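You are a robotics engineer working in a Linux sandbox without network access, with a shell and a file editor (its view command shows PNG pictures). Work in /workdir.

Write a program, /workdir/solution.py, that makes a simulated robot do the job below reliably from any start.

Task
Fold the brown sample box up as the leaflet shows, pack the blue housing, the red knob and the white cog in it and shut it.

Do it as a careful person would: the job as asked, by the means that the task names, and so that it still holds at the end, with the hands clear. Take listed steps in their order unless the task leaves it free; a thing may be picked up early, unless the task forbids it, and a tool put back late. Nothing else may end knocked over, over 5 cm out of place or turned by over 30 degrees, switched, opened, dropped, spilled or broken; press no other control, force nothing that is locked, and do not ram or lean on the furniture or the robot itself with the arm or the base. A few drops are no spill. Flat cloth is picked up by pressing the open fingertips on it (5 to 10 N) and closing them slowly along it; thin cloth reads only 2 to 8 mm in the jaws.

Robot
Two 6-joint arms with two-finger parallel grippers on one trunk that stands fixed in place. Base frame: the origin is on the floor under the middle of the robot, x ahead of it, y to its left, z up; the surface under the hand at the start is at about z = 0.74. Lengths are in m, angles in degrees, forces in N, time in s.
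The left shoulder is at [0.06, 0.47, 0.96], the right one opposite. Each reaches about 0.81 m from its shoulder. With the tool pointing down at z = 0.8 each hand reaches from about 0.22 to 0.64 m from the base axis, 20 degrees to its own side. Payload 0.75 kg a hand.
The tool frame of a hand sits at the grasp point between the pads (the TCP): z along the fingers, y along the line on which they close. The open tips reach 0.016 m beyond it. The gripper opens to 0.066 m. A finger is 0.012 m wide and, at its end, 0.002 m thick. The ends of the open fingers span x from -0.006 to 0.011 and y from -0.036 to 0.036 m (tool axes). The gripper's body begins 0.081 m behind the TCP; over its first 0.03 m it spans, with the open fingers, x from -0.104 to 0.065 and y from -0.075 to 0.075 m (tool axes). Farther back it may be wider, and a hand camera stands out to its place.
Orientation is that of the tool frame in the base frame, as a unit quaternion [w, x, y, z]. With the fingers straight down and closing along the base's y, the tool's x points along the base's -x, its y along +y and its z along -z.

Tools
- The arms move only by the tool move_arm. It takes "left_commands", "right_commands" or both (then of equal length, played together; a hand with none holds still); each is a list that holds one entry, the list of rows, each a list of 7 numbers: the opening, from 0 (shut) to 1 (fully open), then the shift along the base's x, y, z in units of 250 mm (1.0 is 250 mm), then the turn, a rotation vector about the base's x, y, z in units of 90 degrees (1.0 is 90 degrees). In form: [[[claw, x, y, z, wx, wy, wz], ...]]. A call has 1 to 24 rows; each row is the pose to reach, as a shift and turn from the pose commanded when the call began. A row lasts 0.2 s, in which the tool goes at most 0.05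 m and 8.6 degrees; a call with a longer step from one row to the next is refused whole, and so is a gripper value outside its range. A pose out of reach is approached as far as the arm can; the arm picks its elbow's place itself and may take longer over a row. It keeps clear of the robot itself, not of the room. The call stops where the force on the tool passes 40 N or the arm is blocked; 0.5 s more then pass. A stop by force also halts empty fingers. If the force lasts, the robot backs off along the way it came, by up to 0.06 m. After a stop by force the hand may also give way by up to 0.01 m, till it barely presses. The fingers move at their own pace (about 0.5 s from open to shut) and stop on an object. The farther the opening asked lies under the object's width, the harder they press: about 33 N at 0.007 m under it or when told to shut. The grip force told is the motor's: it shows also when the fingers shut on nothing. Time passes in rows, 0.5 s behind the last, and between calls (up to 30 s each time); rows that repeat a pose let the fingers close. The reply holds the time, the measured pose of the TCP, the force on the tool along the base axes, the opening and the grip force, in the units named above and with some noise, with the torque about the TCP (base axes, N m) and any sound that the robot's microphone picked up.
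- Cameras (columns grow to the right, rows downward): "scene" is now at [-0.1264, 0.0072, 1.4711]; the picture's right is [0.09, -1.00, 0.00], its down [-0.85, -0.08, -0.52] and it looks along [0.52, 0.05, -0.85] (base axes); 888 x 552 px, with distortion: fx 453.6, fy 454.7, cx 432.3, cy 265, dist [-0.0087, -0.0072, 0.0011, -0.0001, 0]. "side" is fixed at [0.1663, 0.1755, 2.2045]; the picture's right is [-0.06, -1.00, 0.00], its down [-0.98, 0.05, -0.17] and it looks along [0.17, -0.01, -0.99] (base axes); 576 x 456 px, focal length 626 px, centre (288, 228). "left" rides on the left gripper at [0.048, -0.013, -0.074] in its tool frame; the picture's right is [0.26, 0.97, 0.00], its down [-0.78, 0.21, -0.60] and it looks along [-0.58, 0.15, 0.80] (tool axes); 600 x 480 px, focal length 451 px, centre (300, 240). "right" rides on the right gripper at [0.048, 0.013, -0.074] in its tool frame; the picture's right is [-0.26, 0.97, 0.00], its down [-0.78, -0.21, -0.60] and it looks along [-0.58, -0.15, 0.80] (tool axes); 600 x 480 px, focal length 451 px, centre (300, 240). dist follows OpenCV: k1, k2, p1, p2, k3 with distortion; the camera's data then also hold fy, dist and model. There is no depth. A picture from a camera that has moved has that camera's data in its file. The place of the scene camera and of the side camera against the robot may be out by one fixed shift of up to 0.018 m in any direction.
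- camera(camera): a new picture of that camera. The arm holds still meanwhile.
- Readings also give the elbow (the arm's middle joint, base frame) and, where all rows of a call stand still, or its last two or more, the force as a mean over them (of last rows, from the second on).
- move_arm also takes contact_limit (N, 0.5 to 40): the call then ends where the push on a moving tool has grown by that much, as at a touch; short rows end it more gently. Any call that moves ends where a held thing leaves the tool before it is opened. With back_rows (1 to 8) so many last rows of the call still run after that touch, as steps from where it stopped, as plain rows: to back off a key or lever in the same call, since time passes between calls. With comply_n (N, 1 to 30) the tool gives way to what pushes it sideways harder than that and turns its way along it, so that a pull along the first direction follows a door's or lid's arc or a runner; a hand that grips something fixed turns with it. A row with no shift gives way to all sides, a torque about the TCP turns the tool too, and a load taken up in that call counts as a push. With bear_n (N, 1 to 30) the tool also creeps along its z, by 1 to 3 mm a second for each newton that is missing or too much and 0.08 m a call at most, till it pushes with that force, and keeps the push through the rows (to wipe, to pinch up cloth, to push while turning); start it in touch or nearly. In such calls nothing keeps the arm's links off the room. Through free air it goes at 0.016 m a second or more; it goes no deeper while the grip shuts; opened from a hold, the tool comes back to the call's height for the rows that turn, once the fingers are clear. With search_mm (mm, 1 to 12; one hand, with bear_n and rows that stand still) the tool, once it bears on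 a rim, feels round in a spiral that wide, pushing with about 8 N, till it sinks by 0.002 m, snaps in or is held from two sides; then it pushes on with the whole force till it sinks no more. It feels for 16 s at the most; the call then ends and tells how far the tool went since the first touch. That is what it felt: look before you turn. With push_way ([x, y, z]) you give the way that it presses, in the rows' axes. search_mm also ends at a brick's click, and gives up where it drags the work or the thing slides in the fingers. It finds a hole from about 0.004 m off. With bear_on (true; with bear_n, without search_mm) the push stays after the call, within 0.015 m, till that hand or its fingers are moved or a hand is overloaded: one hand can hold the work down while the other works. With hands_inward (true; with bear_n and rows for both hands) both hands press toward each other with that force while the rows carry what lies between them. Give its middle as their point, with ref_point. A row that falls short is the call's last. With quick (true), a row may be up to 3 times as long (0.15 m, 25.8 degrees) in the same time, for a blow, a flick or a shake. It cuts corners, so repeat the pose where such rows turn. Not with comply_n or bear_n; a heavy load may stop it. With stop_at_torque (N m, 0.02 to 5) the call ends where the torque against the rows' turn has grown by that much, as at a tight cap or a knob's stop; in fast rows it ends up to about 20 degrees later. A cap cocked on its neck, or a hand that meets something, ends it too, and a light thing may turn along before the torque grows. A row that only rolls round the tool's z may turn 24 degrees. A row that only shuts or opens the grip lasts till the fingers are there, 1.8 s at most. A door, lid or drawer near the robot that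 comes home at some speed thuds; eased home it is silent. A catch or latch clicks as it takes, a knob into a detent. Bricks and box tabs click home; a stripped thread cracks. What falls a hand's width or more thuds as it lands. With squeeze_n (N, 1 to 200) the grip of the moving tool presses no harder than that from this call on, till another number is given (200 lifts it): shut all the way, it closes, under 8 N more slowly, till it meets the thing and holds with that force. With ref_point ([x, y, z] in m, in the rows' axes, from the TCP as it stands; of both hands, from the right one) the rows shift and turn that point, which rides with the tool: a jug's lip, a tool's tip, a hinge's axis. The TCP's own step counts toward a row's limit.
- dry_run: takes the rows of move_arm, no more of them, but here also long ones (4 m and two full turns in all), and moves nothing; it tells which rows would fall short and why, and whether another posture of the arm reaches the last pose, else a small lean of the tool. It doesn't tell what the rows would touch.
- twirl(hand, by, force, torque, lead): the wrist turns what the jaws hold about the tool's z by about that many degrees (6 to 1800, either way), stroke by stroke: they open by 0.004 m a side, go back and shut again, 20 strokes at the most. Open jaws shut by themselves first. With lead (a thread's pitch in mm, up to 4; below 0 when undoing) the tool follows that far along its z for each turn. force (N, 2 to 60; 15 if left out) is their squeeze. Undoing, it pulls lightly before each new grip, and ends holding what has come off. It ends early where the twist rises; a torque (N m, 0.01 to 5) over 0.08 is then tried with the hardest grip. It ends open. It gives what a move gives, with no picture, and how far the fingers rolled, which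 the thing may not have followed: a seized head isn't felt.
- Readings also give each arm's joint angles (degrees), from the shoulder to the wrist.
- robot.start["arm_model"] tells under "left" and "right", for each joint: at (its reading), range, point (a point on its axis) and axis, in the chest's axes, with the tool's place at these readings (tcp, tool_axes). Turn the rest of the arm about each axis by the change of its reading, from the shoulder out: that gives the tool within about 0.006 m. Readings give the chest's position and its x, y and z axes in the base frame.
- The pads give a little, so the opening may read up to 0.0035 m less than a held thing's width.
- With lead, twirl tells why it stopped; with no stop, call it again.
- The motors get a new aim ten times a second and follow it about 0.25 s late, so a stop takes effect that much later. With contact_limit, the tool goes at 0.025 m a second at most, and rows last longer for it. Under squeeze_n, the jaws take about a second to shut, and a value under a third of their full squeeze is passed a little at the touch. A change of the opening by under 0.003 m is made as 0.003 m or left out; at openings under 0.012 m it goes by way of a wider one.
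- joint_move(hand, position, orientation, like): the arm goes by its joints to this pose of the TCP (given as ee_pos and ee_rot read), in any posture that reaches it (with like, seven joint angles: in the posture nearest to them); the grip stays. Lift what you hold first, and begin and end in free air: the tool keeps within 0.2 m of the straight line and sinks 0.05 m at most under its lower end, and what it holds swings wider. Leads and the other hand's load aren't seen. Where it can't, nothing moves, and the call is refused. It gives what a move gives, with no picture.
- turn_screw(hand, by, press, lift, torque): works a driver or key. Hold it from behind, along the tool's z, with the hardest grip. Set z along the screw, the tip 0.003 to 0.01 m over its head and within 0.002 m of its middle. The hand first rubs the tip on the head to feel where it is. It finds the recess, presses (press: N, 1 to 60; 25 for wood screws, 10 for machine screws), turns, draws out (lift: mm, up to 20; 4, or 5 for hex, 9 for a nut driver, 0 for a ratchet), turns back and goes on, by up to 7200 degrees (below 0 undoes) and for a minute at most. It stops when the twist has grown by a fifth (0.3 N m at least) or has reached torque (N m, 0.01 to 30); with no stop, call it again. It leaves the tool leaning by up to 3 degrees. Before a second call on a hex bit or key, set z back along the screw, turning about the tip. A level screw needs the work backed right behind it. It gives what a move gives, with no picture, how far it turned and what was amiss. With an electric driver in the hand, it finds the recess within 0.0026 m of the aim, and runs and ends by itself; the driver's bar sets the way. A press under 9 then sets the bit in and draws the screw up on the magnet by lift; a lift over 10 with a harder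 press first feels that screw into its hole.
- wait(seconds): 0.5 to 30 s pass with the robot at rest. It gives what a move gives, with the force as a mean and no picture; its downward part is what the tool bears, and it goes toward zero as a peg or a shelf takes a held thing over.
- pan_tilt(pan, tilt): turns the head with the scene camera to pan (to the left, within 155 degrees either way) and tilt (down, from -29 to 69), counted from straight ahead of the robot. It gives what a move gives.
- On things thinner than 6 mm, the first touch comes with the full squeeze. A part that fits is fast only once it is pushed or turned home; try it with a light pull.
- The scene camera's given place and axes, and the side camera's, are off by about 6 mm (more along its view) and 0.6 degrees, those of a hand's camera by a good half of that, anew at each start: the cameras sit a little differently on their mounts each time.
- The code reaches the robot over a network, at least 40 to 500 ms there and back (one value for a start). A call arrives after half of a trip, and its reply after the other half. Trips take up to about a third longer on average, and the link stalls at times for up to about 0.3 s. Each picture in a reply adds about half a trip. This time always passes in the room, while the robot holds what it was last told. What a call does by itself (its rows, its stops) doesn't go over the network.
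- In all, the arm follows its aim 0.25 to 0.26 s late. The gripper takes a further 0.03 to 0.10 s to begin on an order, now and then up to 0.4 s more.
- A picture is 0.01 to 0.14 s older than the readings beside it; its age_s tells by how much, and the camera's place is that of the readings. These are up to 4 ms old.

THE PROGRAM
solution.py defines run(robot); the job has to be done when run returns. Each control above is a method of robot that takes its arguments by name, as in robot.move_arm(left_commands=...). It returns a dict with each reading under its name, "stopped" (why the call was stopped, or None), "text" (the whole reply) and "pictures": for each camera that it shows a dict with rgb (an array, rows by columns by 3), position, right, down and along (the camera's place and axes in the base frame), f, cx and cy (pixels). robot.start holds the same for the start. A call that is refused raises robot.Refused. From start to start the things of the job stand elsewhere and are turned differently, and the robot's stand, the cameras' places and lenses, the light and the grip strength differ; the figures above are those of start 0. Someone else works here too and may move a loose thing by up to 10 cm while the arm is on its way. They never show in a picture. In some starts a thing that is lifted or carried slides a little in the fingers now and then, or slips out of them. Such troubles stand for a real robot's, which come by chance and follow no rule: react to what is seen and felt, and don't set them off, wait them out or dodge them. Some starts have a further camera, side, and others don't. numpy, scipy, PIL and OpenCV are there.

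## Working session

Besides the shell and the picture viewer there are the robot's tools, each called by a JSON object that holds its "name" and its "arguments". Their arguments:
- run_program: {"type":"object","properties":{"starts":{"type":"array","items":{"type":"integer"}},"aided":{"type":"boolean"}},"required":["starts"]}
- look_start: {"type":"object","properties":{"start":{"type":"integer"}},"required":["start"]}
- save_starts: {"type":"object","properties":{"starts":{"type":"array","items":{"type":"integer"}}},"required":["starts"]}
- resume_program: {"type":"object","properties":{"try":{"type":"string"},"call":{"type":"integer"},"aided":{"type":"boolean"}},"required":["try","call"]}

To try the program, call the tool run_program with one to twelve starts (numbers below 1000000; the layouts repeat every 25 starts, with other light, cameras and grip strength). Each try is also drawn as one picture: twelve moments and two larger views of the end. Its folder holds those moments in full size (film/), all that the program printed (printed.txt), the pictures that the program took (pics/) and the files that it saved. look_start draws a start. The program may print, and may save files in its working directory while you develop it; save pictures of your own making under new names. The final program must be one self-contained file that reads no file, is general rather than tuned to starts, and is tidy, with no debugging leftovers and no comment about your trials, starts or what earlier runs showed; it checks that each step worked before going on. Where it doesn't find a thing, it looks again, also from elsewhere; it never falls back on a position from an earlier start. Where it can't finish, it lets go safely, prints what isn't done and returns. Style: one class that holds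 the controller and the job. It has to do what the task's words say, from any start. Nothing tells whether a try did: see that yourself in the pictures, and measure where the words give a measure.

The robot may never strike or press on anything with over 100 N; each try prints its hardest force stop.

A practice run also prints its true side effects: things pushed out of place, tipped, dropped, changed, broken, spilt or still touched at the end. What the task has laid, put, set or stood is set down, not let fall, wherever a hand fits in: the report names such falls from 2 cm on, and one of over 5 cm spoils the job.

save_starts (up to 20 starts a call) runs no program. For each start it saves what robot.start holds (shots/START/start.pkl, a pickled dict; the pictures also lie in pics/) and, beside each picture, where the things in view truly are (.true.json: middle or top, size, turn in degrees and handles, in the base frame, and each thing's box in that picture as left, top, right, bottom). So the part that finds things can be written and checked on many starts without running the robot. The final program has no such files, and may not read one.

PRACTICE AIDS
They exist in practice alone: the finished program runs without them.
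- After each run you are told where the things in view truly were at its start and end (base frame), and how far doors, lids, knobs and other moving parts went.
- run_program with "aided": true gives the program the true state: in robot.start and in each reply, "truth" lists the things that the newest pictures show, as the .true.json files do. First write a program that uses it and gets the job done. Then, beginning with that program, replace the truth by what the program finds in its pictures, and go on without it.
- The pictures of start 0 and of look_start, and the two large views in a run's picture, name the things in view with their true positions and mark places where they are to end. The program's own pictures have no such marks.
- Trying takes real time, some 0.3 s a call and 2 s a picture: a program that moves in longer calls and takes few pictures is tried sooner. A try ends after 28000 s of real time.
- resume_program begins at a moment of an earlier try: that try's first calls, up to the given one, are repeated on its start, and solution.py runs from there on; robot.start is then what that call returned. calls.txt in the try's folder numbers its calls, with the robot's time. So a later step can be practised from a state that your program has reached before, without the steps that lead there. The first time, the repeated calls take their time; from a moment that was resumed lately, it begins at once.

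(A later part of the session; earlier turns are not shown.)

```bash
cd /workdir; cat src/d_see.py; cat src/f_job.py; cat src/dev.py
```

```text
    # ------------------------------------------------------------ seeing

    def loosen(self, part, by):
        i = np.arange(len(self.x))[part]
        self.spread[i, i] += np.square(by)

    def assume(self, angles, doubt):
        """Takes some creases to be at given angles, within a doubt (all in degrees)."""
        self.x = bent(self.x, angles)
        for k in map(slot, angles):
            self.spread[k] = self.spread[:, k] = 0
            self.spread[k, k] = (doubt * RAD) ** 2

    def angle(self, *names):
        return sum(self.x[slot(name)] for name in names) / RAD

    def viewpoint(self, picture, x=None):
        """Where the camera of a new picture truly is, and its axes."""
        x, arm = self.x if x is None else x, self.arms.get(picture['camera'])
        if arm is None:
            axes = camera_axes(picture)
            return np.array(picture['position']) + x[HEAD][:3], axes @ rot(x[HEAD][3:])
        p, R = forward(arm, arm.q + x[JOINTS[picture['camera']]])
        return p + R @ arm.mount[0], R @ arm.mount[1]

    def hidden(self, picture):
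        """The part of a picture that the hands may cover."""
        camera, (eye, axes) = picture['camera'], self.viewpoint(picture)
        mask = np.zeros(picture['rgb'].shape[:2], np.uint8)
        for hand, arm in self.arms.items():
            if hand == camera:
                mask |= finger_mask(picture, arm.mount, arm.width)
                continue
            balls = self.balls(hand)
            depths = (balls[:, :3] - eye) @ axes[:, 2]
            for pixel, radius, depth in zip(project(picture, eye, axes, balls[:, :3]), balls[:, 3], depths):
                if depth > 0.04 and np.abs(pixel).max() < 3000:
                    cv2.circle(mask, pixel.astype(int).tolist(), int(picture['f'] * (radius + 0.012) / depth), 1, -1)
        return mask

    def look(self, picture, reaches=(40, 28, 20, 12, 8, 5, 4, 3), tolerance=0.2):
        """Fits box and camera to the card's edges in a picture; tells whether the picture bears the fit out."""
        camera, tint, mask = picture['camera'], tints(picture['rgb']), self.hidden(picture)
        if camera in HANDS:
            self.loosen(JOINTS[camera], np.array([0.15, 0.2, 0.2, 0.3, 0.3, 0.3]) * RAD)
        x, information = self.x.copy(), np.linalg.inv(self.spread)
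        free = [k for k in np.r_[SHAPE, JOINTS.get(camera, HEAD)] if self.spread[k, k] > 1e-7]
        for reach in reaches:
            points, found, normals, seen = match_edges(picture, tint, mask, *self.viewpoint(picture, x), x, reach)

            def residuals(x):
                pixels = project(picture, *self.viewpoint(picture, x), on_edges(panel_frames(x), points))
                return ((pixels - found) * normals).sum(1)[seen]

            x, total, _ = robust_fit(residuals, x, self.x, information, max(2 if camera in HANDS else 1, reach / 4), free)
        self.wrong = mismatch(picture, tint, mask, *self.viewpoint(picture, x), x)  # dev
        if mismatch(picture, tint, mask, *self.viewpoint(picture, x), x) > tolerance:
            return False
        self.x, self.spread = x, np.linalg.inv(total)
        for hand, arm in self.arms.items():
            arm.p, arm.R = forward(arm, arm.aim + x[JOINTS[hand]])
        return True

    def sight_box(self, picture, turns):
        """Finds the box in a picture, and how far the creases that were worked on are bent now."""
        view, before = top_view(picture, *self.viewpoint(picture)), (self.x.copy(), self.spread.copy())
        shapes = [self.x, bent(self.x, {name: span[1] for name, span in self.expected.items()})]
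        self.x = max(shapes + [best_pose(view, x, turns) for x in shapes], key=lambda x: agreement(view, x)).copy()
        for reaches in (8, 6, 4, 3), (3, 2, 2, 1.5):
            self.spread = before[1].copy()
            self.loosen(POSE, [0.01, 0.01, 0.05])
            self.assume({name: self.angle(name) for name in self.expected}, 5)
            found = self.look(picture, reaches)
            if reaches[0] > 3:
                self.x = best_bend(view, self.x, self.expected)
        if not found:
            self.x, self.spread = before
        return found

    def sight_item(self, name, picture):
        known = self.items.get(name)
        item = find_item(name, picture, *self.viewpoint(picture), known and known.centre)
        if item:
            self.items[name] = item
        return item

    def views(self):
        """Pictures of the table: from the head with the arms out of the way, then from the hands."""
        for hand in HANDS:
            self.park(hand)
        yield self.picture('scene')
        for hand, arm in self.arms.items():
            for x, y in (0.24, 0.15), (0.36, 0.3), (0.24, 0.36):
                p = np.array([x, -y * arm.sign, 1.02])
                self.travel(hand, p, aim(self.heading(hand, p), 0), OPEN)
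                yield self.picture(hand)
            self.park(hand)
        yield self.picture('scene')

    def survey(self, turns=range(-45, 46, 3)):
        """Finds the box anew, and those items that are in view."""
        for picture in self.views():
            if self.sight_box(picture, turns) or self.sight_box(picture, range(0, 360, 3)):
                self.expected = {}
                for name in ITEMS:
                    self.sight_item(name, picture)
                self.note('survey')
                return picture
        raise RuntimeError('the box is not to be found')

    def search(self, name):
        if not any(self.sight_item(name, picture) for picture in self.views()):
            raise RuntimeError(f'the {name} is not to be found')

    def map_table(self, picture):
        view = top_view(picture, *self.viewpoint(picture))
        self.table, self.leaflet = find_table(view), find_leaflet(view) or self.leaflet

    def calibrate(self, hand):
        arm = self.arms[hand]

        def keys(o):
            p = on_panel(self.x, 'base', 0, o.v, 90)
            return [(p, aim(self.heading(hand, p), o.lean), OPEN, self.x)]

        o = self.choose(keys, lambda o: abs(o.v - 50) / 300 + o.lean / 30, hand=[hand], v=(-60, 0, 60, 120, 200),
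                        lean=(0, 10, 20, 30))
        self.travel(hand, *keys(o)[0][:3])
        picture = self.picture(hand)
        arm.mount = fit_mount(picture, arm.mount, arm.width) or arm.mount
        return self.look(picture, (70, 55, 40, 28, 20, 12, 8, 5, 4, 3))

    # ------------------------------------------------------------ the job

    def station(self, x, y, margin):
        """A pose for the box square to the robot: near x, y, but a margin behind the table's edge and off the leaflet."""
        foot, facing, half = self.leaflet
        way = 1 if np.cos(self.x[2]) > 0 else -1
        low, high = self.table.front + margin, foot[0] - abs(facing[1]) * half - 0.165
        return np.array([np.clip(x, low, high) if low < high else (low + high) / 2, y * way, np.pi / 2 * (1 - way)])

    def make_room(self, goal):
        """Moves the items that lie in the box's way to a goal to places that the box never comes near."""
        def gap(poses, centre, radius):
            balls = np.array([[*point[:2], TABLE, radius] for point in centre])
            return np.min([card_gap(panel_frames(np.r_[pose, self.x[ANGLES]]), balls) for pose in poses], axis=0)

        way = [self.on_way(goal, share) for share in np.linspace(0, 1, 9)]
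        later = way + [self.station(*station) for station in STATIONS.values()]
        for name in ITEMS:
            if name not in self.items:
                self.search(name)
            item = self.items[name]
            if self.packed(name) or gap(way, [item.centre], item.radius)[0] > 0.025:
                continue
            spots = np.array(list(product(np.arange(self.table.front + 0.06, 0.6, 0.03),
                                          np.arange(max(self.table.right + 0.05, -0.48), 0.5, 0.03), [TABLE])))
            others = np.array([[*other.centre, other.radius] for other in self.items.values() if other is not item])
            balls = np.c_[spots + UP * 0.05, np.full(len(spots), item.radius)]
            spare = np.minimum.reduce([gap(later, spots, item.radius), ball_gap(balls, others) - 0.025, self.room(balls) + 0.03])
            effort = np.linalg.norm(spots - item.centre, axis=1) + 1.5 * np.abs(spots[:, 0] - 0.4) + over((0.045 - spare) * 40)
            self.transfer(name, spots[np.argsort(effort)[:6]])
            self.survey()

    def bring(self, station):
        """Slides the box to where the arms can do the next step."""
        for _ in range(5):
            walls = [name for name in SIDES if self.angle(name) > 60]
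            goal = self.station(*STATIONS[station]) if walls else self.x[POSE]
            self.make_room(goal)
            if np.linalg.norm(goal[:2] - self.x[:2]) < 0.015 and abs(wrap(goal[2] - self.x[2])) < 6 * RAD:
                return
            self.slide_box(min(walls, key=lambda name: crease(self.x, name, 0)[0][0]), goal)
            self.survey()

    def raised(self, name):
        """Whether a flap's edge is far enough off the table for a finger to get a hold on it."""
        c, way, _, _ = crease(self.x, name, 0)
        return c[2] + way[2] * FLAPS[name].length * MM > TABLE + CARD / 2 + 0.004

    def lift(self, name, creases, angles, force):
        if not self.raised(name):
            self.prise(name, self.path(creases, angles), force * min(1 + 0.15 * self.prised[name], 1.4))
            self.survey()
        return self.raised(name)

    def fold_flap(self, name, goal, dwell, **options):
        if self.lift(name, [name], [29], 18):
            self.sweep(name, self.path([name], [goal]), dwell, **options)

    def fold_front(self):
        if self.angle('front wall') > 38:
            self.roll_front()
        elif self.lift('inner wall', FRONT, (10, 7, 22), 14):
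            self.raise_front()

    def pack(self, name):
        self.search(name)
        if not self.packed(name):
            u, v = ITEMS[name].place
            self.transfer(name, [on_panel(self.x, 'base', u, v, 1.5)])

    def packed(self, name):
        item = self.items.get(name)
        if item is None or self.angle(*FRONT) < 250:
            return False
        u, v, _ = (item.centre - on_panel(self.x, 'base', 0, 0)) @ rot_z(self.x[2])
        return abs(u) < 0.08 and abs(v) < 0.07

    def steps(self):
        """The steps of the job: what each does, where, how it is done and how it is known to be done."""
        def bent_to(name, angle):
            return lambda: self.angle(name) > angle

        def effort(name):
            shapes = self.path([name], [153])
            return sum(o.cost for o in self.plan_edge(name, lambda o, shape: self.at_edge(o, name, shape, 0), shapes))

        steps = [(f'fold the {name}', 'side', partial(self.fold_flap, name, 153, 6), bent_to(name, 80))
                 for name in sorted(SIDES, key=effort)]
        steps += [(f'fold the {name}', 'front', partial(self.fold_ear, name), bent_to(name, 72)) for name in EARS]
        steps += [('lock the front wall', 'front', self.fold_front, lambda: self.angle(*FRONT) > 250)]
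        steps += [(f'fold the {name}', 'wings', partial(self.fold_flap, name, 155, 6), bent_to(name, 82)) for name in WINGS]
        steps += [('fold the lid flap', 'wings', partial(self.fold_flap, 'lid flap', 100, 4, tilts=(-15, 0, -25)),
                   bent_to('lid flap', 36)),
                  ('raise the back wall', 'lid', partial(self.swing_lid, False), bent_to('back wall', 30))]
        steps += [(f'pack the {name}', 'lid', partial(self.pack, name), partial(self.packed, name)) for name in ITEMS]
        return steps + [('shut the lid', 'lid', partial(self.swing_lid, True), lambda: self.angle('back wall', 'lid') > 168)]

    def prepare(self):
        self.read(self.robot.pan_tilt(pan=0, tilt=55))
        self.map_table(self.survey(range(0, 360, 3)))
        for hand in HANDS:
            self.calibrate(hand)
            self.park(hand)
        self.map_table(self.survey())

    def recover(self):
        """Sets down what is held, lets go of the box and takes the hands away."""
        for hand, arm in self.arms.items():
            if self.held == hand and arm.width > 0.01:
                self.go(hand, tip_at(np.r_[arm.p[:2], TABLE + 0.01], arm.R), opening=0, contact_limit=8)
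                self.set_down(hand)
            elif not arm.parked:
                self.go(hand, opening=max(arm.opening, min(arm.width + 0.015, OPEN)), push=NONE, hold=2)
                self.go(hand, arm.p - arm.R[:, 2] * 0.03 + UP * 0.03, step=0.015)
        self.held = None

    def achieve(self, station, work, done):
        for _ in range(6):
            if done():
                break
            try:
                self.bring(station)
                work()
            except (RuntimeError, self.robot.Refused) as trouble:
                print(f'Trying again: {trouble}.')
                self.recover()
            self.survey()
        return done()

    def run(self):
        todo = [('find the box', None, None, None)]
        try:
            self.prepare()
            todo = self.steps()
            while todo and self.achieve(*todo[0][1:]):
                self.mark(todo[0][0])
                todo.pop(0)
        except (RuntimeError, self.robot.Refused) as trouble:
            print(f'Giving up: {trouble}.')
            self.give_up()
        print('Not done: ' + ', '.join(step[0] for step in todo) + '.' if todo else 'The box is folded, packed and shut.')

    def give_up(self):
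        try:
            self.recover()
            for hand in HANDS:
                self.park(hand)
        except (RuntimeError, self.robot.Refused) as trouble:
            print(f'The hands could not be taken away: {trouble}.')


def run(robot):
    BoxPacker(robot).run()

import pickle, base64, time, traceback
np.set_printoptions(suppress=True,linewidth=200,precision=2)
SH={'left front ear':'lfe','right front ear':'rfe','left back ear':'lbe','right back ear':'rbe','left side':'ls','right side':'rs','front wall':'fw','wall top':'wt','inner wall':'iw','back wall':'bw','lid':'lid','left lid wing':'lw','right lid wing':'rw','lid flap':'fl'}
FULL={'housing':'blue housing','knob':'red knob','cog':'white cog'}
def say(*a): print(*a,file=open('notes.txt','a'))
class Tap:
    def __init__(s,r,job): s.r,s.job,s.start,s.Refused=r,job,r.start,r.Refused
    def __getattr__(s,n):
        def f(**kw):
            r=getattr(s.r,n)(**kw); s.job.tap(n,r); return r
        return f
class Stop(Exception): pass
class Dev(BoxPacker):
    def __init__(s,robot,state=None):
        s.T={}; s.calls=0; s.log=[]; s.shown={}; s.step=0; s.wrong=0; s.tap('start',robot.start); s.calls=0
        if state: s.__dict__.update(pickle.loads(base64.b64decode(state))); s.robot=Tap(robot,s); s.log=[]
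        else: BoxPacker.__init__(s,Tap(robot,s))
    def tap(s,n,r):
        s.calls+=1
        if r.get('stopped') and n!='start': say('   STOP',n,r['stopped'][:90])
        for t in r.get('truth') or []: s.T[t['name']]=t
        for l in r.get('text','').split('\n'):
            if any(k in l for k in('click','thud','sound','crack')) and n!='start': say('   SOUND',l[:150])
        s.log.append({k:v for k,v in r.items() if k!='pictures'}|{'call':s.calls,'cams':{c:{k:v for k,v in p.items() if k!='rgb'} for c,p in r.get('pictures',{}).items()},'T':dict(s.T),
          'state':pickle.dumps({k:v for k,v in s.__dict__.items() if k in('x','spread','arms','items','leaflet','table','expected')}) if n=='camera' else None})
    def true_x(s):
        x=np.zeros(17); b=s.T.get('brown sample box')
        if b: x[:3]=[*b['centre'][:2],b['yaw']*RAD]
        for n,t in s.T.items():
            if 'now' in t and n[17:] in INDEX: x[slot(n[17:])]=t['now']*RAD
        return x
    def errs(s):
        d=s.x[SHAPE]-s.true_x()
        return f"err {d[0]*1e3:.0f},{d[1]*1e3:.0f},{wrap(d[2])/RAD:.1f} "+' '.join(f'{SH[n]}{d[slot(n)]/RAD:+.0f}' for n in NAMES[1:] if abs(d[slot(n)])>4*RAD)+f' w{s.wrong:.2f}'
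    def note(s,tag=''):
        b=s.T.get('brown sample box'); x=s.true_x() if b else s.x; out=[]
        for n in NAMES[1:]:
            a=x[slot(n)]/RAD
            if abs(a-s.shown.get(n,0))>1.5: out.append(f'{SH[n]}={a:.0f}'); s.shown[n]=a
        hs=[f"{h[0]}:e{','.join(f'{v:.0f}' for v in (s.pose(h)[0]-a.p)*1e3+.01)} F{','.join(f'{v:.0f}' for v in a.force+.01)} w{a.width*1e3:.0f}" for h,a in s.arms.items() if not a.parked]
        say(f"[{s.calls}] {tag}",*hs,*out,f"@{x[0]*1e3:.0f},{x[1]*1e3:.0f},{x[2]/RAD:.0f}"+(f" t{b['tilt']}" if b and b['tilt'] else ''),s.errs() if b and tag in('survey','look') else '')
    def dwell(s,t):
        s.note('peak'); BoxPacker.dwell(s,t)
    def look(s,p,*a,**k):
        ok=BoxPacker.look(s,p,*a,**k)
        if p['camera'] in HANDS and (not ok or s.wrong>.08 or VERBOSE): s.note('look')
        return ok
    def sight_item(s,n,p):
        it=BoxPacker.sight_item(s,n,p); t=s.T.get(FULL[n])
        if t and (not it or np.linalg.norm((it.centre-t['centre'])[:2])>.012): say('   item',n,p['camera'],it and ((it.centre-t['centre'])[:2]*1e3).round(),np.array(t['centre']))
        return it
    def tell(s,o): return ' '.join(f'{k[:4]}={v:.3g}' if not isinstance(v,str) else v for k,v in o.__dict__.items() if k not in('floor','spot'))
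    def choose(s,*a,**k):
        o=BoxPacker.choose(s,*a,**k)
        if o and sys._getframe(1).f_code.co_name not in('plan_hold','plan','<listcomp>') and (VERBOSE or o.cost>2.5): say('   ',sys._getframe(1).f_code.co_name,s.tell(o))
        return o
    def plan(s,*a,**k):
        o,h=BoxPacker.plan(s,*a,**k)
        if VERBOSE or o.cost+h.cost>4: say('   ',sys._getframe(2).f_code.co_name,s.tell(o),'|',s.tell(h))
        return o,h
    def recover(s):
        s.note('TROUBLE '+str(sys.exc_info()[1])[:80]+str([(f.name,f.lineno) for f in traceback.extract_tb(sys.exc_info()[2])][-4:-1])); BoxPacker.recover(s)
    def prepare(s):
        if not STATE: BoxPacker.prepare(s); say('   ',s.table,s.leaflet); s.mark('prepared')
    def steps(s):
        L=BoxPacker.steps(s)
        if s.step==2: return L
        return L[max(s.step-1,0):]
    def achieve(s,station,work,done):
        n=[0]
        if s.step==2 and STATE and done(): s.step-=1
        def w():
            n[0]+=1
            if n[0]>TRIES: raise Stop('tries')
            work()
        return BoxPacker.achieve(s,station,w,done)
    def mark(s,tag):
        s.step+=1; say(f'== {s.step} [{s.calls}] {tag}'); pickle.dump({k:v for k,v in s.__dict__.items() if k not in('robot','log')},open(f'state_{s.step}.pkl','wb'))
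        if s.step>=TO: raise Stop('end')
import sys
def run(robot):
    j=Dev(robot,STATE)
    try: j.run()
    except Stop as e: print('stop',e,'step',j.step)
    except Exception as e: print(repr(e)[:300],[(f.name,f.lineno) for f in traceback.extract_tb(e.__traceback__)][-4:]); j.note('fail')
    pickle.dump(j.log,open('log.pkl','wb'))
```

```bash
cd /workdir; cat src/b_image.py; ls dev; ls runs | tail -20
```

```text
def cut_edges(step=0.004):
    """Points along the blank's cut edges: their panels, flat coordinates and outward normals."""
    rows = []
    for i, outline in enumerate(OUTLINES):
        for a, b in zip(outline, np.roll(outline, -1, 0)):
            count = max(1, int(np.linalg.norm(b - a) / step))
            normal = unit([b[1] - a[1], a[0] - b[0]])
            points = a + np.outer((np.arange(count) + 0.5) / count, b - a)
            beyond = np.broadcast_to(points + normal * 3e-4, (len(NAMES), count, 2))
            rows += [(i, *p, 0, *normal, 0) for p in points[(flat_depth(beyond) > 0).all(0)]]
    rows = np.array(rows)
    return rows[:, 0].astype(int), rows[:, 1:4], rows[:, 4:]


EDGE_PANELS, EDGE_POINTS, EDGE_NORMALS = cut_edges()


def on_edges(frames, points=EDGE_POINTS):
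    return np.einsum('nij,nj->ni', frames[0][EDGE_PANELS], points) + frames[1][EDGE_PANELS]


def first_hit(frames, eye, points):
    """The share of the way from the eye to each point at which card is met, and the panel that is met."""
    turns, shifts = frames
    start = np.einsum('pj,pjk->pk', eye - shifts, turns)[:, None]
    way = (points - eye) @ turns
    slope = np.where(np.abs(way[..., 2]) < 1e-9, 1e-9, way[..., 2])
    share = (np.sign(start[..., 2]) * CARD / 2 - start[..., 2]) / slope
    share[(share <= 0) | (flat_depth(start[..., :2] + share[..., None] * way[..., :2]) > 0)] = np.inf
    return share.min(0), np.where(np.isfinite(share.min(0)), share.argmin(0), -1)


# ---------------------------------------------------------------- pictures

def camera_axes(picture):
    u, _, vt = np.linalg.svd(np.column_stack([picture['right'], picture['down'], picture['along']]))
    return u @ vt


def project(picture, eye, axes, points):
    d = (points - eye) @ axes
    z = np.maximum(d[:, 2], 1e-3)
    x, y = d[:, 0] / z, d[:, 1] / z
    if picture.get('dist') is not None:
        k1, k2, p1, p2, k3 = picture['dist']
        r2 = np.minimum(x * x + y * y, 3)
        k = 1 + r2 * (k1 + r2 * (k2 + r2 * k3))
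        x, y = x * k + 2 * p1 * x * y + p2 * (r2 + 2 * x * x), y * k + p1 * (r2 + 2 * y * y) + 2 * p2 * x * y
    return np.c_[picture['cx'] + picture['f'] * x, picture['cy'] + picture.get('fy', picture['f']) * y]


def rays(picture, axes, pixels):
    lens = np.array([[picture['f'], 0, picture['cx']], [0, picture.get('fy', picture['f']), picture['cy']], [0, 0, 1]])
    dist = np.zeros(5) if picture.get('dist') is None else np.array(picture['dist'], float)
    flat = cv2.undistortPoints(np.array(pixels, float).reshape(-1, 1, 2), lens, dist)
    return np.c_[flat[:, 0], np.ones(len(flat))] @ axes.T


def on_level(eye, ways, height):
    """Where lines from the eye meet a level."""
    return eye + ways * ((height - eye[2]) / np.minimum(ways[:, 2], -1e-6))[:, None]


def balanced(rgb):
    """A picture without its colour cast, as judged from its darkest parts."""
    pixels = cv2.blur(rgb, (5, 5))[::3, ::3].reshape(-1, 3).astype(float)
    grey = pixels[pixels.sum(1) <= np.percentile(pixels.sum(1), 15)].mean(0) + 1
    return rgb * (grey.mean() / grey)


def tints(rgb):
    """Pictures of what tells the things apart: colours, and the dashed lines that the card's cut edges make."""
    r, g, b = cv2.split(cv2.GaussianBlur(rgb.astype(np.float32), (0, 0), 0.8))
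    brown, around = r - b - np.maximum(r + b - 2 * g, 0), cv2.GaussianBlur(r, (0, 0), 1.0)
    busy = cv2.GaussianBlur(np.abs(cv2.GaussianBlur(rgb[..., 0].astype(np.float32), (0, 0), 0.5) - around), (0, 0), 0.8)
    low, high = np.minimum(np.minimum(r, g), b), np.maximum(np.maximum(r, g), b)
    grey = high - low < 0.28 * high
    return SimpleNamespace(
        brown=brown, card=np.clip((brown / (r + g + b + 40) - 0.06) / 0.025, -1, 1),
        line=np.minimum(busy / (around + 10), 0.15), light=low * grey,
        mat=(g > 1.5 * r + 8) & (g > 0.85 * b), housing=(b > 1.8 * r + 12) & (b > 1.3 * g),
        knob=(r > 1.9 * np.maximum(g, b)) & (g < 1.45 * b + 6) & (r > 35))


def find_edges(image, pixels, normals, reach, mask=None, ridge=False):
    """The steepest fall (or highest ridge) of an image along each normal within reach of each pixel, and its height."""
    steps = np.arange(-reach - 1.5, reach + 1.6, 0.5)
    line = pixels[:, None] + normals[:, None] * steps[None, :, None]
    at = [line[..., 1], line[..., 0]]
    values = map_coordinates(image, at, order=1, cval=np.nan)
    if mask is not None:
        values[map_coordinates(mask, at, order=0) > 0] = np.nan
    fall = np.nan_to_num(values[:, 2:-2] if ridge else values[:, :-4] - values[:, 4:])
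    peak, rows = fall.argmax(1), np.arange(len(fall))
    k = np.clip(peak, 1, fall.shape[1] - 2)
    a, b, c = fall[rows, k - 1], fall[rows, k], fall[rows, k + 1]
    shift = steps[k + 2] + 0.25 * np.clip((a - c) / np.minimum(a - 2 * b + c, -1e-6), -1, 1)
    return pixels + normals * shift[:, None], b * (peak == k)


def across_line(tangents):
    return np.c_[tangents[:, 1], -tangents[:, 0]] / (np.linalg.norm(tangents, axis=1)[:, None] + 1e-12)


def match_edges(picture, tint, mask, eye, axes, x, reach):
    """Points of the cut edges, where each is found in the picture, the normals there, and which of them count."""
    frames = panel_frames(x)
    rim, beyond = on_edges(frames), on_edges(frames, EDGE_POINTS + EDGE_NORMALS * 0.005)
    inner = first_hit(frames, eye, beyond)[1] >= 0
    face = np.sign(((eye - frames[1]) * frames[0][:, :, 2]).sum(1))[EDGE_PANELS]
    points = EDGE_POINTS + np.outer(face * ~inner, UP * CARD / 2)
    facing = ((beyond - rim) * (eye - rim)).sum(1) > 0.3 * 0.005 * np.linalg.norm(eye - rim, axis=1)
    pixels, ahead, outside = [project(picture, eye, axes, on_edges(frames, points + step))
                              for step in (0, np.cross(UP, EDGE_NORMALS) * 1e-4, EDGE_NORMALS * 0.005)]
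    normals = across_line(ahead - pixels)
    outward = ((outside - pixels) * normals).sum(1)
    normals *= np.sign(outward)[:, None]
    found, height = find_edges(tint.brown, pixels, normals, reach, mask)
    seen = (height > 12) & ~inner & (np.abs(outward) > 0.5)
    if picture['camera'] not in HANDS:
        line, depth = find_edges(tint.line, pixels, normals, reach, mask, ridge=True)
        found[inner] = line[inner]
        seen |= inner & facing & (depth > 0.035)
    return points, found, normals, seen & ((rim - eye) @ axes[:, 2] > 0.03) & (first_hit(frames, eye, rim)[0] > 0.97)


def mismatch(picture, tint, mask, eye, axes, x):
    """The share of the box's surroundings in a picture that is card where the state has none, or the other way round."""
    step = 12 if picture['camera'] in HANDS else 4
    rows, columns = np.nonzero(mask[::step, ::step] == 0)
    rows, columns = rows * step, columns * step
    points = on_level(eye, rays(picture, axes, np.c_[columns, rows]), TABLE - CARD)
    near = (np.linalg.norm(points[:, :2] - x[:2], axis=1) < 0.35) & (points[:, 0] > 0.22)
    expected = first_hit(panel_frames(x), eye, points[near])[1] >= 0
    card = tint.card[rows, columns][near]
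    return (expected & (card < -0.9)).sum() / (expected.sum() + 200) + (~expected & (card > 0.9)).sum() / (near.sum() + 200)


def robust_fit(residuals, x, prior, information, scale, free):
    for _ in range(3):
        r = residuals(x)
        slopes = np.zeros((len(r), len(x)))
        for k in free:
            slopes[:, k] = (residuals(x + 1e-5 * np.eye(len(x))[k]) - r) / 1e-5
        weight = 1 / (scale ** 2 + r ** 2) / (1 + (r / scale / 2) ** 2)
        total = slopes.T @ (slopes * weight[:, None]) + information
        x = x - np.linalg.solve(total, slopes.T @ (weight * r) + information @ (x - prior))
    return x, total, r


def finger_edges(width):
    """Points on the fingers' outlines as a hand camera sees them, and the outlines' directions (tool axes)."""
    points, directions, half = [], [], width / 2 / MM + 0.37
    for s in (1, -1):
        a, b, c = np.array([[6.3, s * half, 16], [-4.2, s * half, 16], [6.3, s * (half + 0.84), 16]])
        for p, q, count in ((b, a, 8), (b + [-3.25, 0, -25], b, 12), (c, c + [5.25, s * 10.25, -25], 12)):
            points += [p + t * (q - p) for t in np.linspace(0.15, 0.85, count)]
            directions += [s * unit(q - p)] * count
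    return np.array(points) * MM, np.array(directions)


def finger_mask(picture, mount, width):
    mask = np.zeros(picture['rgb'].shape[:2], np.uint8)
    slices = ((16, -4.2, 6.3, 1), (-35, -11, 18, 23), (-50, -13, 28, 35))
    for s in (1, -1):
        hull = np.array([(x, s * (width / 2 / MM + y), z) for z, x0, x1, y1 in slices for x in (x0, x1) for y in (0, y1)])
        cv2.fillConvexPoly(mask, cv2.convexHull(project(picture, *mount, hull * MM).astype(np.int32)), 1)
    return cv2.dilate(mask, np.ones((9, 9)))


def fit_mount(picture, mount, width):
    """Where a hand camera truly sits, from the dark fingers before the card; None if they are not made out."""
    image = -cv2.GaussianBlur(picture['rgb'][..., 0].astype(np.float32), (0, 0), 1.0)
    points, directions = finger_edges(width)
    information = np.diag(1 / np.array([0.003, 0.003, 0.006, 0.006, 0.006, 0.006]) ** 2)

    def moved(m):
        return mount[0] + mount[1] @ m[:3], mount[1] @ rot(m[3:])

    m = np.zeros(6)
    for reach in (50, 40, 30, 20, 14, 10, 7, 5, 4, 3):
        pixels = project(picture, *moved(m), points)
        normals = across_line(project(picture, *moved(m), points + directions * 1e-4) - pixels)
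        found, height = find_edges(image, pixels, normals, reach)
        seen = height > 10
        m, _, r = robust_fit(lambda m: ((project(picture, *moved(m), points) - found) * normals).sum(1)[seen],
                             m, np.zeros(6), information, max(1, reach / 4), range(6))
    return moved(m) if seen.mean() > 0.7 and np.median(np.abs(r)) < 0.8 else None


# ---------------------------------------------------------------- the table seen from above

CELL = 0.002
MAP_X, MAP_Y = np.arange(0.1, 0.9, CELL), np.arange(-0.76, 0.76, CELL)


def top_view(picture, eye, axes):
    """The tints of a picture laid out on the table: rows along x, columns along y."""
    points = np.stack(np.broadcast_arrays(MAP_X[:, None], MAP_Y, TABLE), -1)
    pixels = project(picture, eye, axes, points.reshape(-1, 3)).astype(np.float32).reshape(*points.shape[:2], 2)
    view = SimpleNamespace(**{key: cv2.remap(image.astype(np.float32), pixels, None, cv2.INTER_LINEAR)
                              for key, image in vars(tints(picture['rgb'])).items()})
    view.eye, view.rim = eye, eye[0] + (DECK[0] - eye[0]) * (eye[2] - TABLE) / (eye[2] - DECK[1]) + 0.008
    view.card[MAP_X < view.rim] = 0
    view.line = (view.line - 0.022) * cv2.erode((view.card > -0.5).astype(np.uint8), np.ones((7, 7)))
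    view.dark = np.median(view.light[100:250, 150:-150][view.light[100:250, 150:-150] > 0])
    return view


def cells(eye, points):
    """Where points appear in the top view (column, row)."""
    return (on_level(eye, points - eye, TABLE)[:, 1::-1] - [MAP_Y[0], MAP_X[0]]) / CELL


def silhouette(view, frames):
    mask = np.zeros(view.card.shape, np.uint8)
    for outline, R, t in zip(OUTLINES, *frames):
        cv2.fillConvexPoly(mask, (cells(view.eye, outline @ R[:, :2].T + t) * 8).astype(np.int32), 1, shift=3)
    return mask


def agreement(view, x):
    """How well a state explains the brown area and the dashed lines of a top view."""
    frames = panel_frames(x)
    rim = on_edges(frames)
    facing = ((on_edges(frames, EDGE_POINTS + EDGE_NORMALS) - rim) * (view.eye - rim)).sum(1) > 0.3
    rim = rim[facing & (rim[:, 2] > TABLE + 0.008)]
    rim = rim[first_hit(frames, view.eye, rim)[0] > 0.99]
    lines = map_coordinates(view.line, cells(view.eye, rim).T[::-1], order=1)
    return view.card[silhouette(view, frames) > 0].sum() + 100 * lines.sum()


def best_pose(view, x, turns):
    """The state with the box turned and shifted to where its silhouette covers the most card."""
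    card, found = cv2.copyMakeBorder(view.card[::2, ::2], 50, 0, 0, 0, cv2.BORDER_CONSTANT), []
    for turn in turns:
        y = x.copy()
        y[2] = wrap(x[2] + turn * RAD)
        mask = silhouette(view, panel_frames(y))[::2, ::2]
        column, row, width, height = cv2.boundingRect(mask)
        template = mask[row:row + height, column:column + width].astype(np.float32)
        _, score, _, at = cv2.minMaxLoc(cv2.matchTemplate(card, template, cv2.TM_CCORR))
        y[:2] += np.array([at[1] - 50 - row, at[0] - column]) * 2 * CELL
        found.append((score, y))
    return max(found, key=lambda entry: entry[0])[1]


def best_bend(view, x, spans):
    """The state with some creases at the angles that the view bears out best, from their (lowest, likely, highest)."""
    step = 3 * len(spans)
    ranges = [np.r_[np.arange(likely, low - 1, -step), np.arange(likely + step, high + 1, step)]
              for low, likely, high in spans.values()]

    def score(angles):
        surprise = sum(min(abs(angle - span[1]), 30) for angle, span in zip(angles, spans.values()))
        return agreement(view, bent(x, dict(zip(spans, angles)))) - surprise

    return bent(x, dict(zip(spans, max(product(*ranges), key=score))))


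def find_leaflet(view):
    """The middle of the leaflet's foot, the way it faces and its half width; None if it is not seen."""
    paper = cv2.morphologyEx((view.light > 1.7 * view.dark).astype(np.uint8), cv2.MORPH_CLOSE, np.ones((5, 5)))
    paper[(MAP_X < 0.35) | (MAP_X > 0.78)] = 0
    paper[:, np.abs(MAP_Y) > 0.55] = 0
    contours = cv2.findContours(paper, cv2.RETR_EXTERNAL, cv2.CHAIN_APPROX_SIMPLE)[0]
    hulls = [cv2.convexHull(contour)[:, 0, ::-1] * CELL + [MAP_X[0], MAP_Y[0]] for contour in contours
             if cv2.contourArea(contour) * CELL ** 2 > 0.008]
    if not hulls:
        return None
    hull = min(hulls, key=lambda hull: hull[:, 0].min())
    hull = cv2.approxPolyDP(hull.astype(np.float32), 0.006, True)[:, 0].astype(float)
    a, b = max(zip(hull, np.roll(hull, -1, 0)), key=lambda side: min(abs(side[0][1] - side[1][1]), 0.2) - sum(side)[0] / 9)
    along = np.r_[(b - a) * np.sign(b[1] - a[1]), 0]
    return np.r_[(a + b) / 2, TABLE], np.cross(UP, unit(along)), np.linalg.norm(along) / 2 + 0.015


def find_table(view):
    """Where there is surely free table: from its bright front edge or the deck's rim on, and between the mats."""
    rows = (MAP_X > view.rim - 0.01) & (MAP_X < 0.32)
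    bright = np.percentile(view.light[rows, 180:-180], 60, axis=1) > 1.2 * view.dark
    mats = MAP_Y[view.mat[(MAP_X > 0.28) & (MAP_X < 0.7)].mean(0) > 0.3]
    return SimpleNamespace(front=MAP_X[rows][bright].max() + 0.002 if bright.any() else view.rim - 0.015,
                           right=mats[mats < -0.3].max(initial=-0.6), left=mats[mats > 0.3].min(initial=0.6))


def find_item(name, picture, eye, axes, near=None):
    """An item's middle and heading from its colour and size in a picture; None if it is not seen."""
    tint, kind = tints(picture['rgb']), ITEMS[name]
    dark = np.percentile(tint.light[tint.light > 0], 40)
    mask = (tint.light > 1.65 * dark if name == 'cog' else getattr(tint, name)).astype(np.uint8)
    best, least = None, 0.45
    for contour in cv2.findContours(mask, cv2.RETR_EXTERNAL, cv2.CHAIN_APPROX_SIMPLE)[0]:
        hull, area = cv2.convexHull(contour), cv2.contourArea(contour)
        if area < 60 or area < 0.7 * cv2.contourArea(hull):
            continue
        column, row, width, height = cv2.boundingRect(hull)
        seen = on_level(eye, rays(picture, axes, hull), TABLE + 0.01)
        centre = (seen.min(0) + seen.max(0)) / 2
        if (tint.mat[max(row - 8, 0):row + height + 8, max(column - 8, 0):column + width + 8].mean() > 0.3
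                or not (0.1 < centre[0] < 0.78 and abs(centre[1]) < 0.68) or np.ptp(seen, axis=0).max() > 0.14):
            continue
        blob = seen[:, :2].astype(np.float32)
        for yaw in np.arange(0, 180, 4 if name == 'housing' else 180) * RAD:
            model = on_level(eye, kind.shape @ rot_z(yaw).T + centre - eye, TABLE + 0.01)
            shift = (seen.min(0) + seen.max(0) - model.min(0) - model.max(0)) / 2
            model = cv2.convexHull((model + shift)[:, :2].astype(np.float32) * 1000)
            common = cv2.intersectConvexConvex(model, blob * 1000)[0]
            misfit = 1 - common / (cv2.contourArea(model) + cv2.contourArea(blob * 1000) - common)
            if near is not None:
                misfit += max(np.linalg.norm(centre - near) - 0.05, 0)
            if misfit < least:
                best, least = SimpleNamespace(centre=centre + shift, yaw=yaw, radius=kind.radius, misfit=misfit), misfit
    return best
base.py
c1.py
data.py
e1.py
e10.py
e11.py
e12.py
e2.py
e3.py
e4.py
e5.py
e6.py
e7.py
e8.py
e9.py
ed.py
fake.py
fing.py
fitarm.py
fitk.py
flat.py
geo.py
handov.py
kin.py
kin2.py
last.py
lg.py
mont.py
p1.py
p2.py
plot.py
raw.py
rect.py
s1.py
show.py
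st.py
st2.py
t1.py
t2.py
t3.py
t4.py
t5.py
t6.py
t7.py
t8.py
top.py
tx.py
vis1.py
x1.py
x2.py
057_start4
058_start4
059_start4
060_start4
061_start4
062_start0
062_start1
062_start10
062_start11
062_start12
062_start2
062_start3
062_start5
062_start6
062_start7
062_start8
062_start9
063_start0
063_start2
063_start3
```

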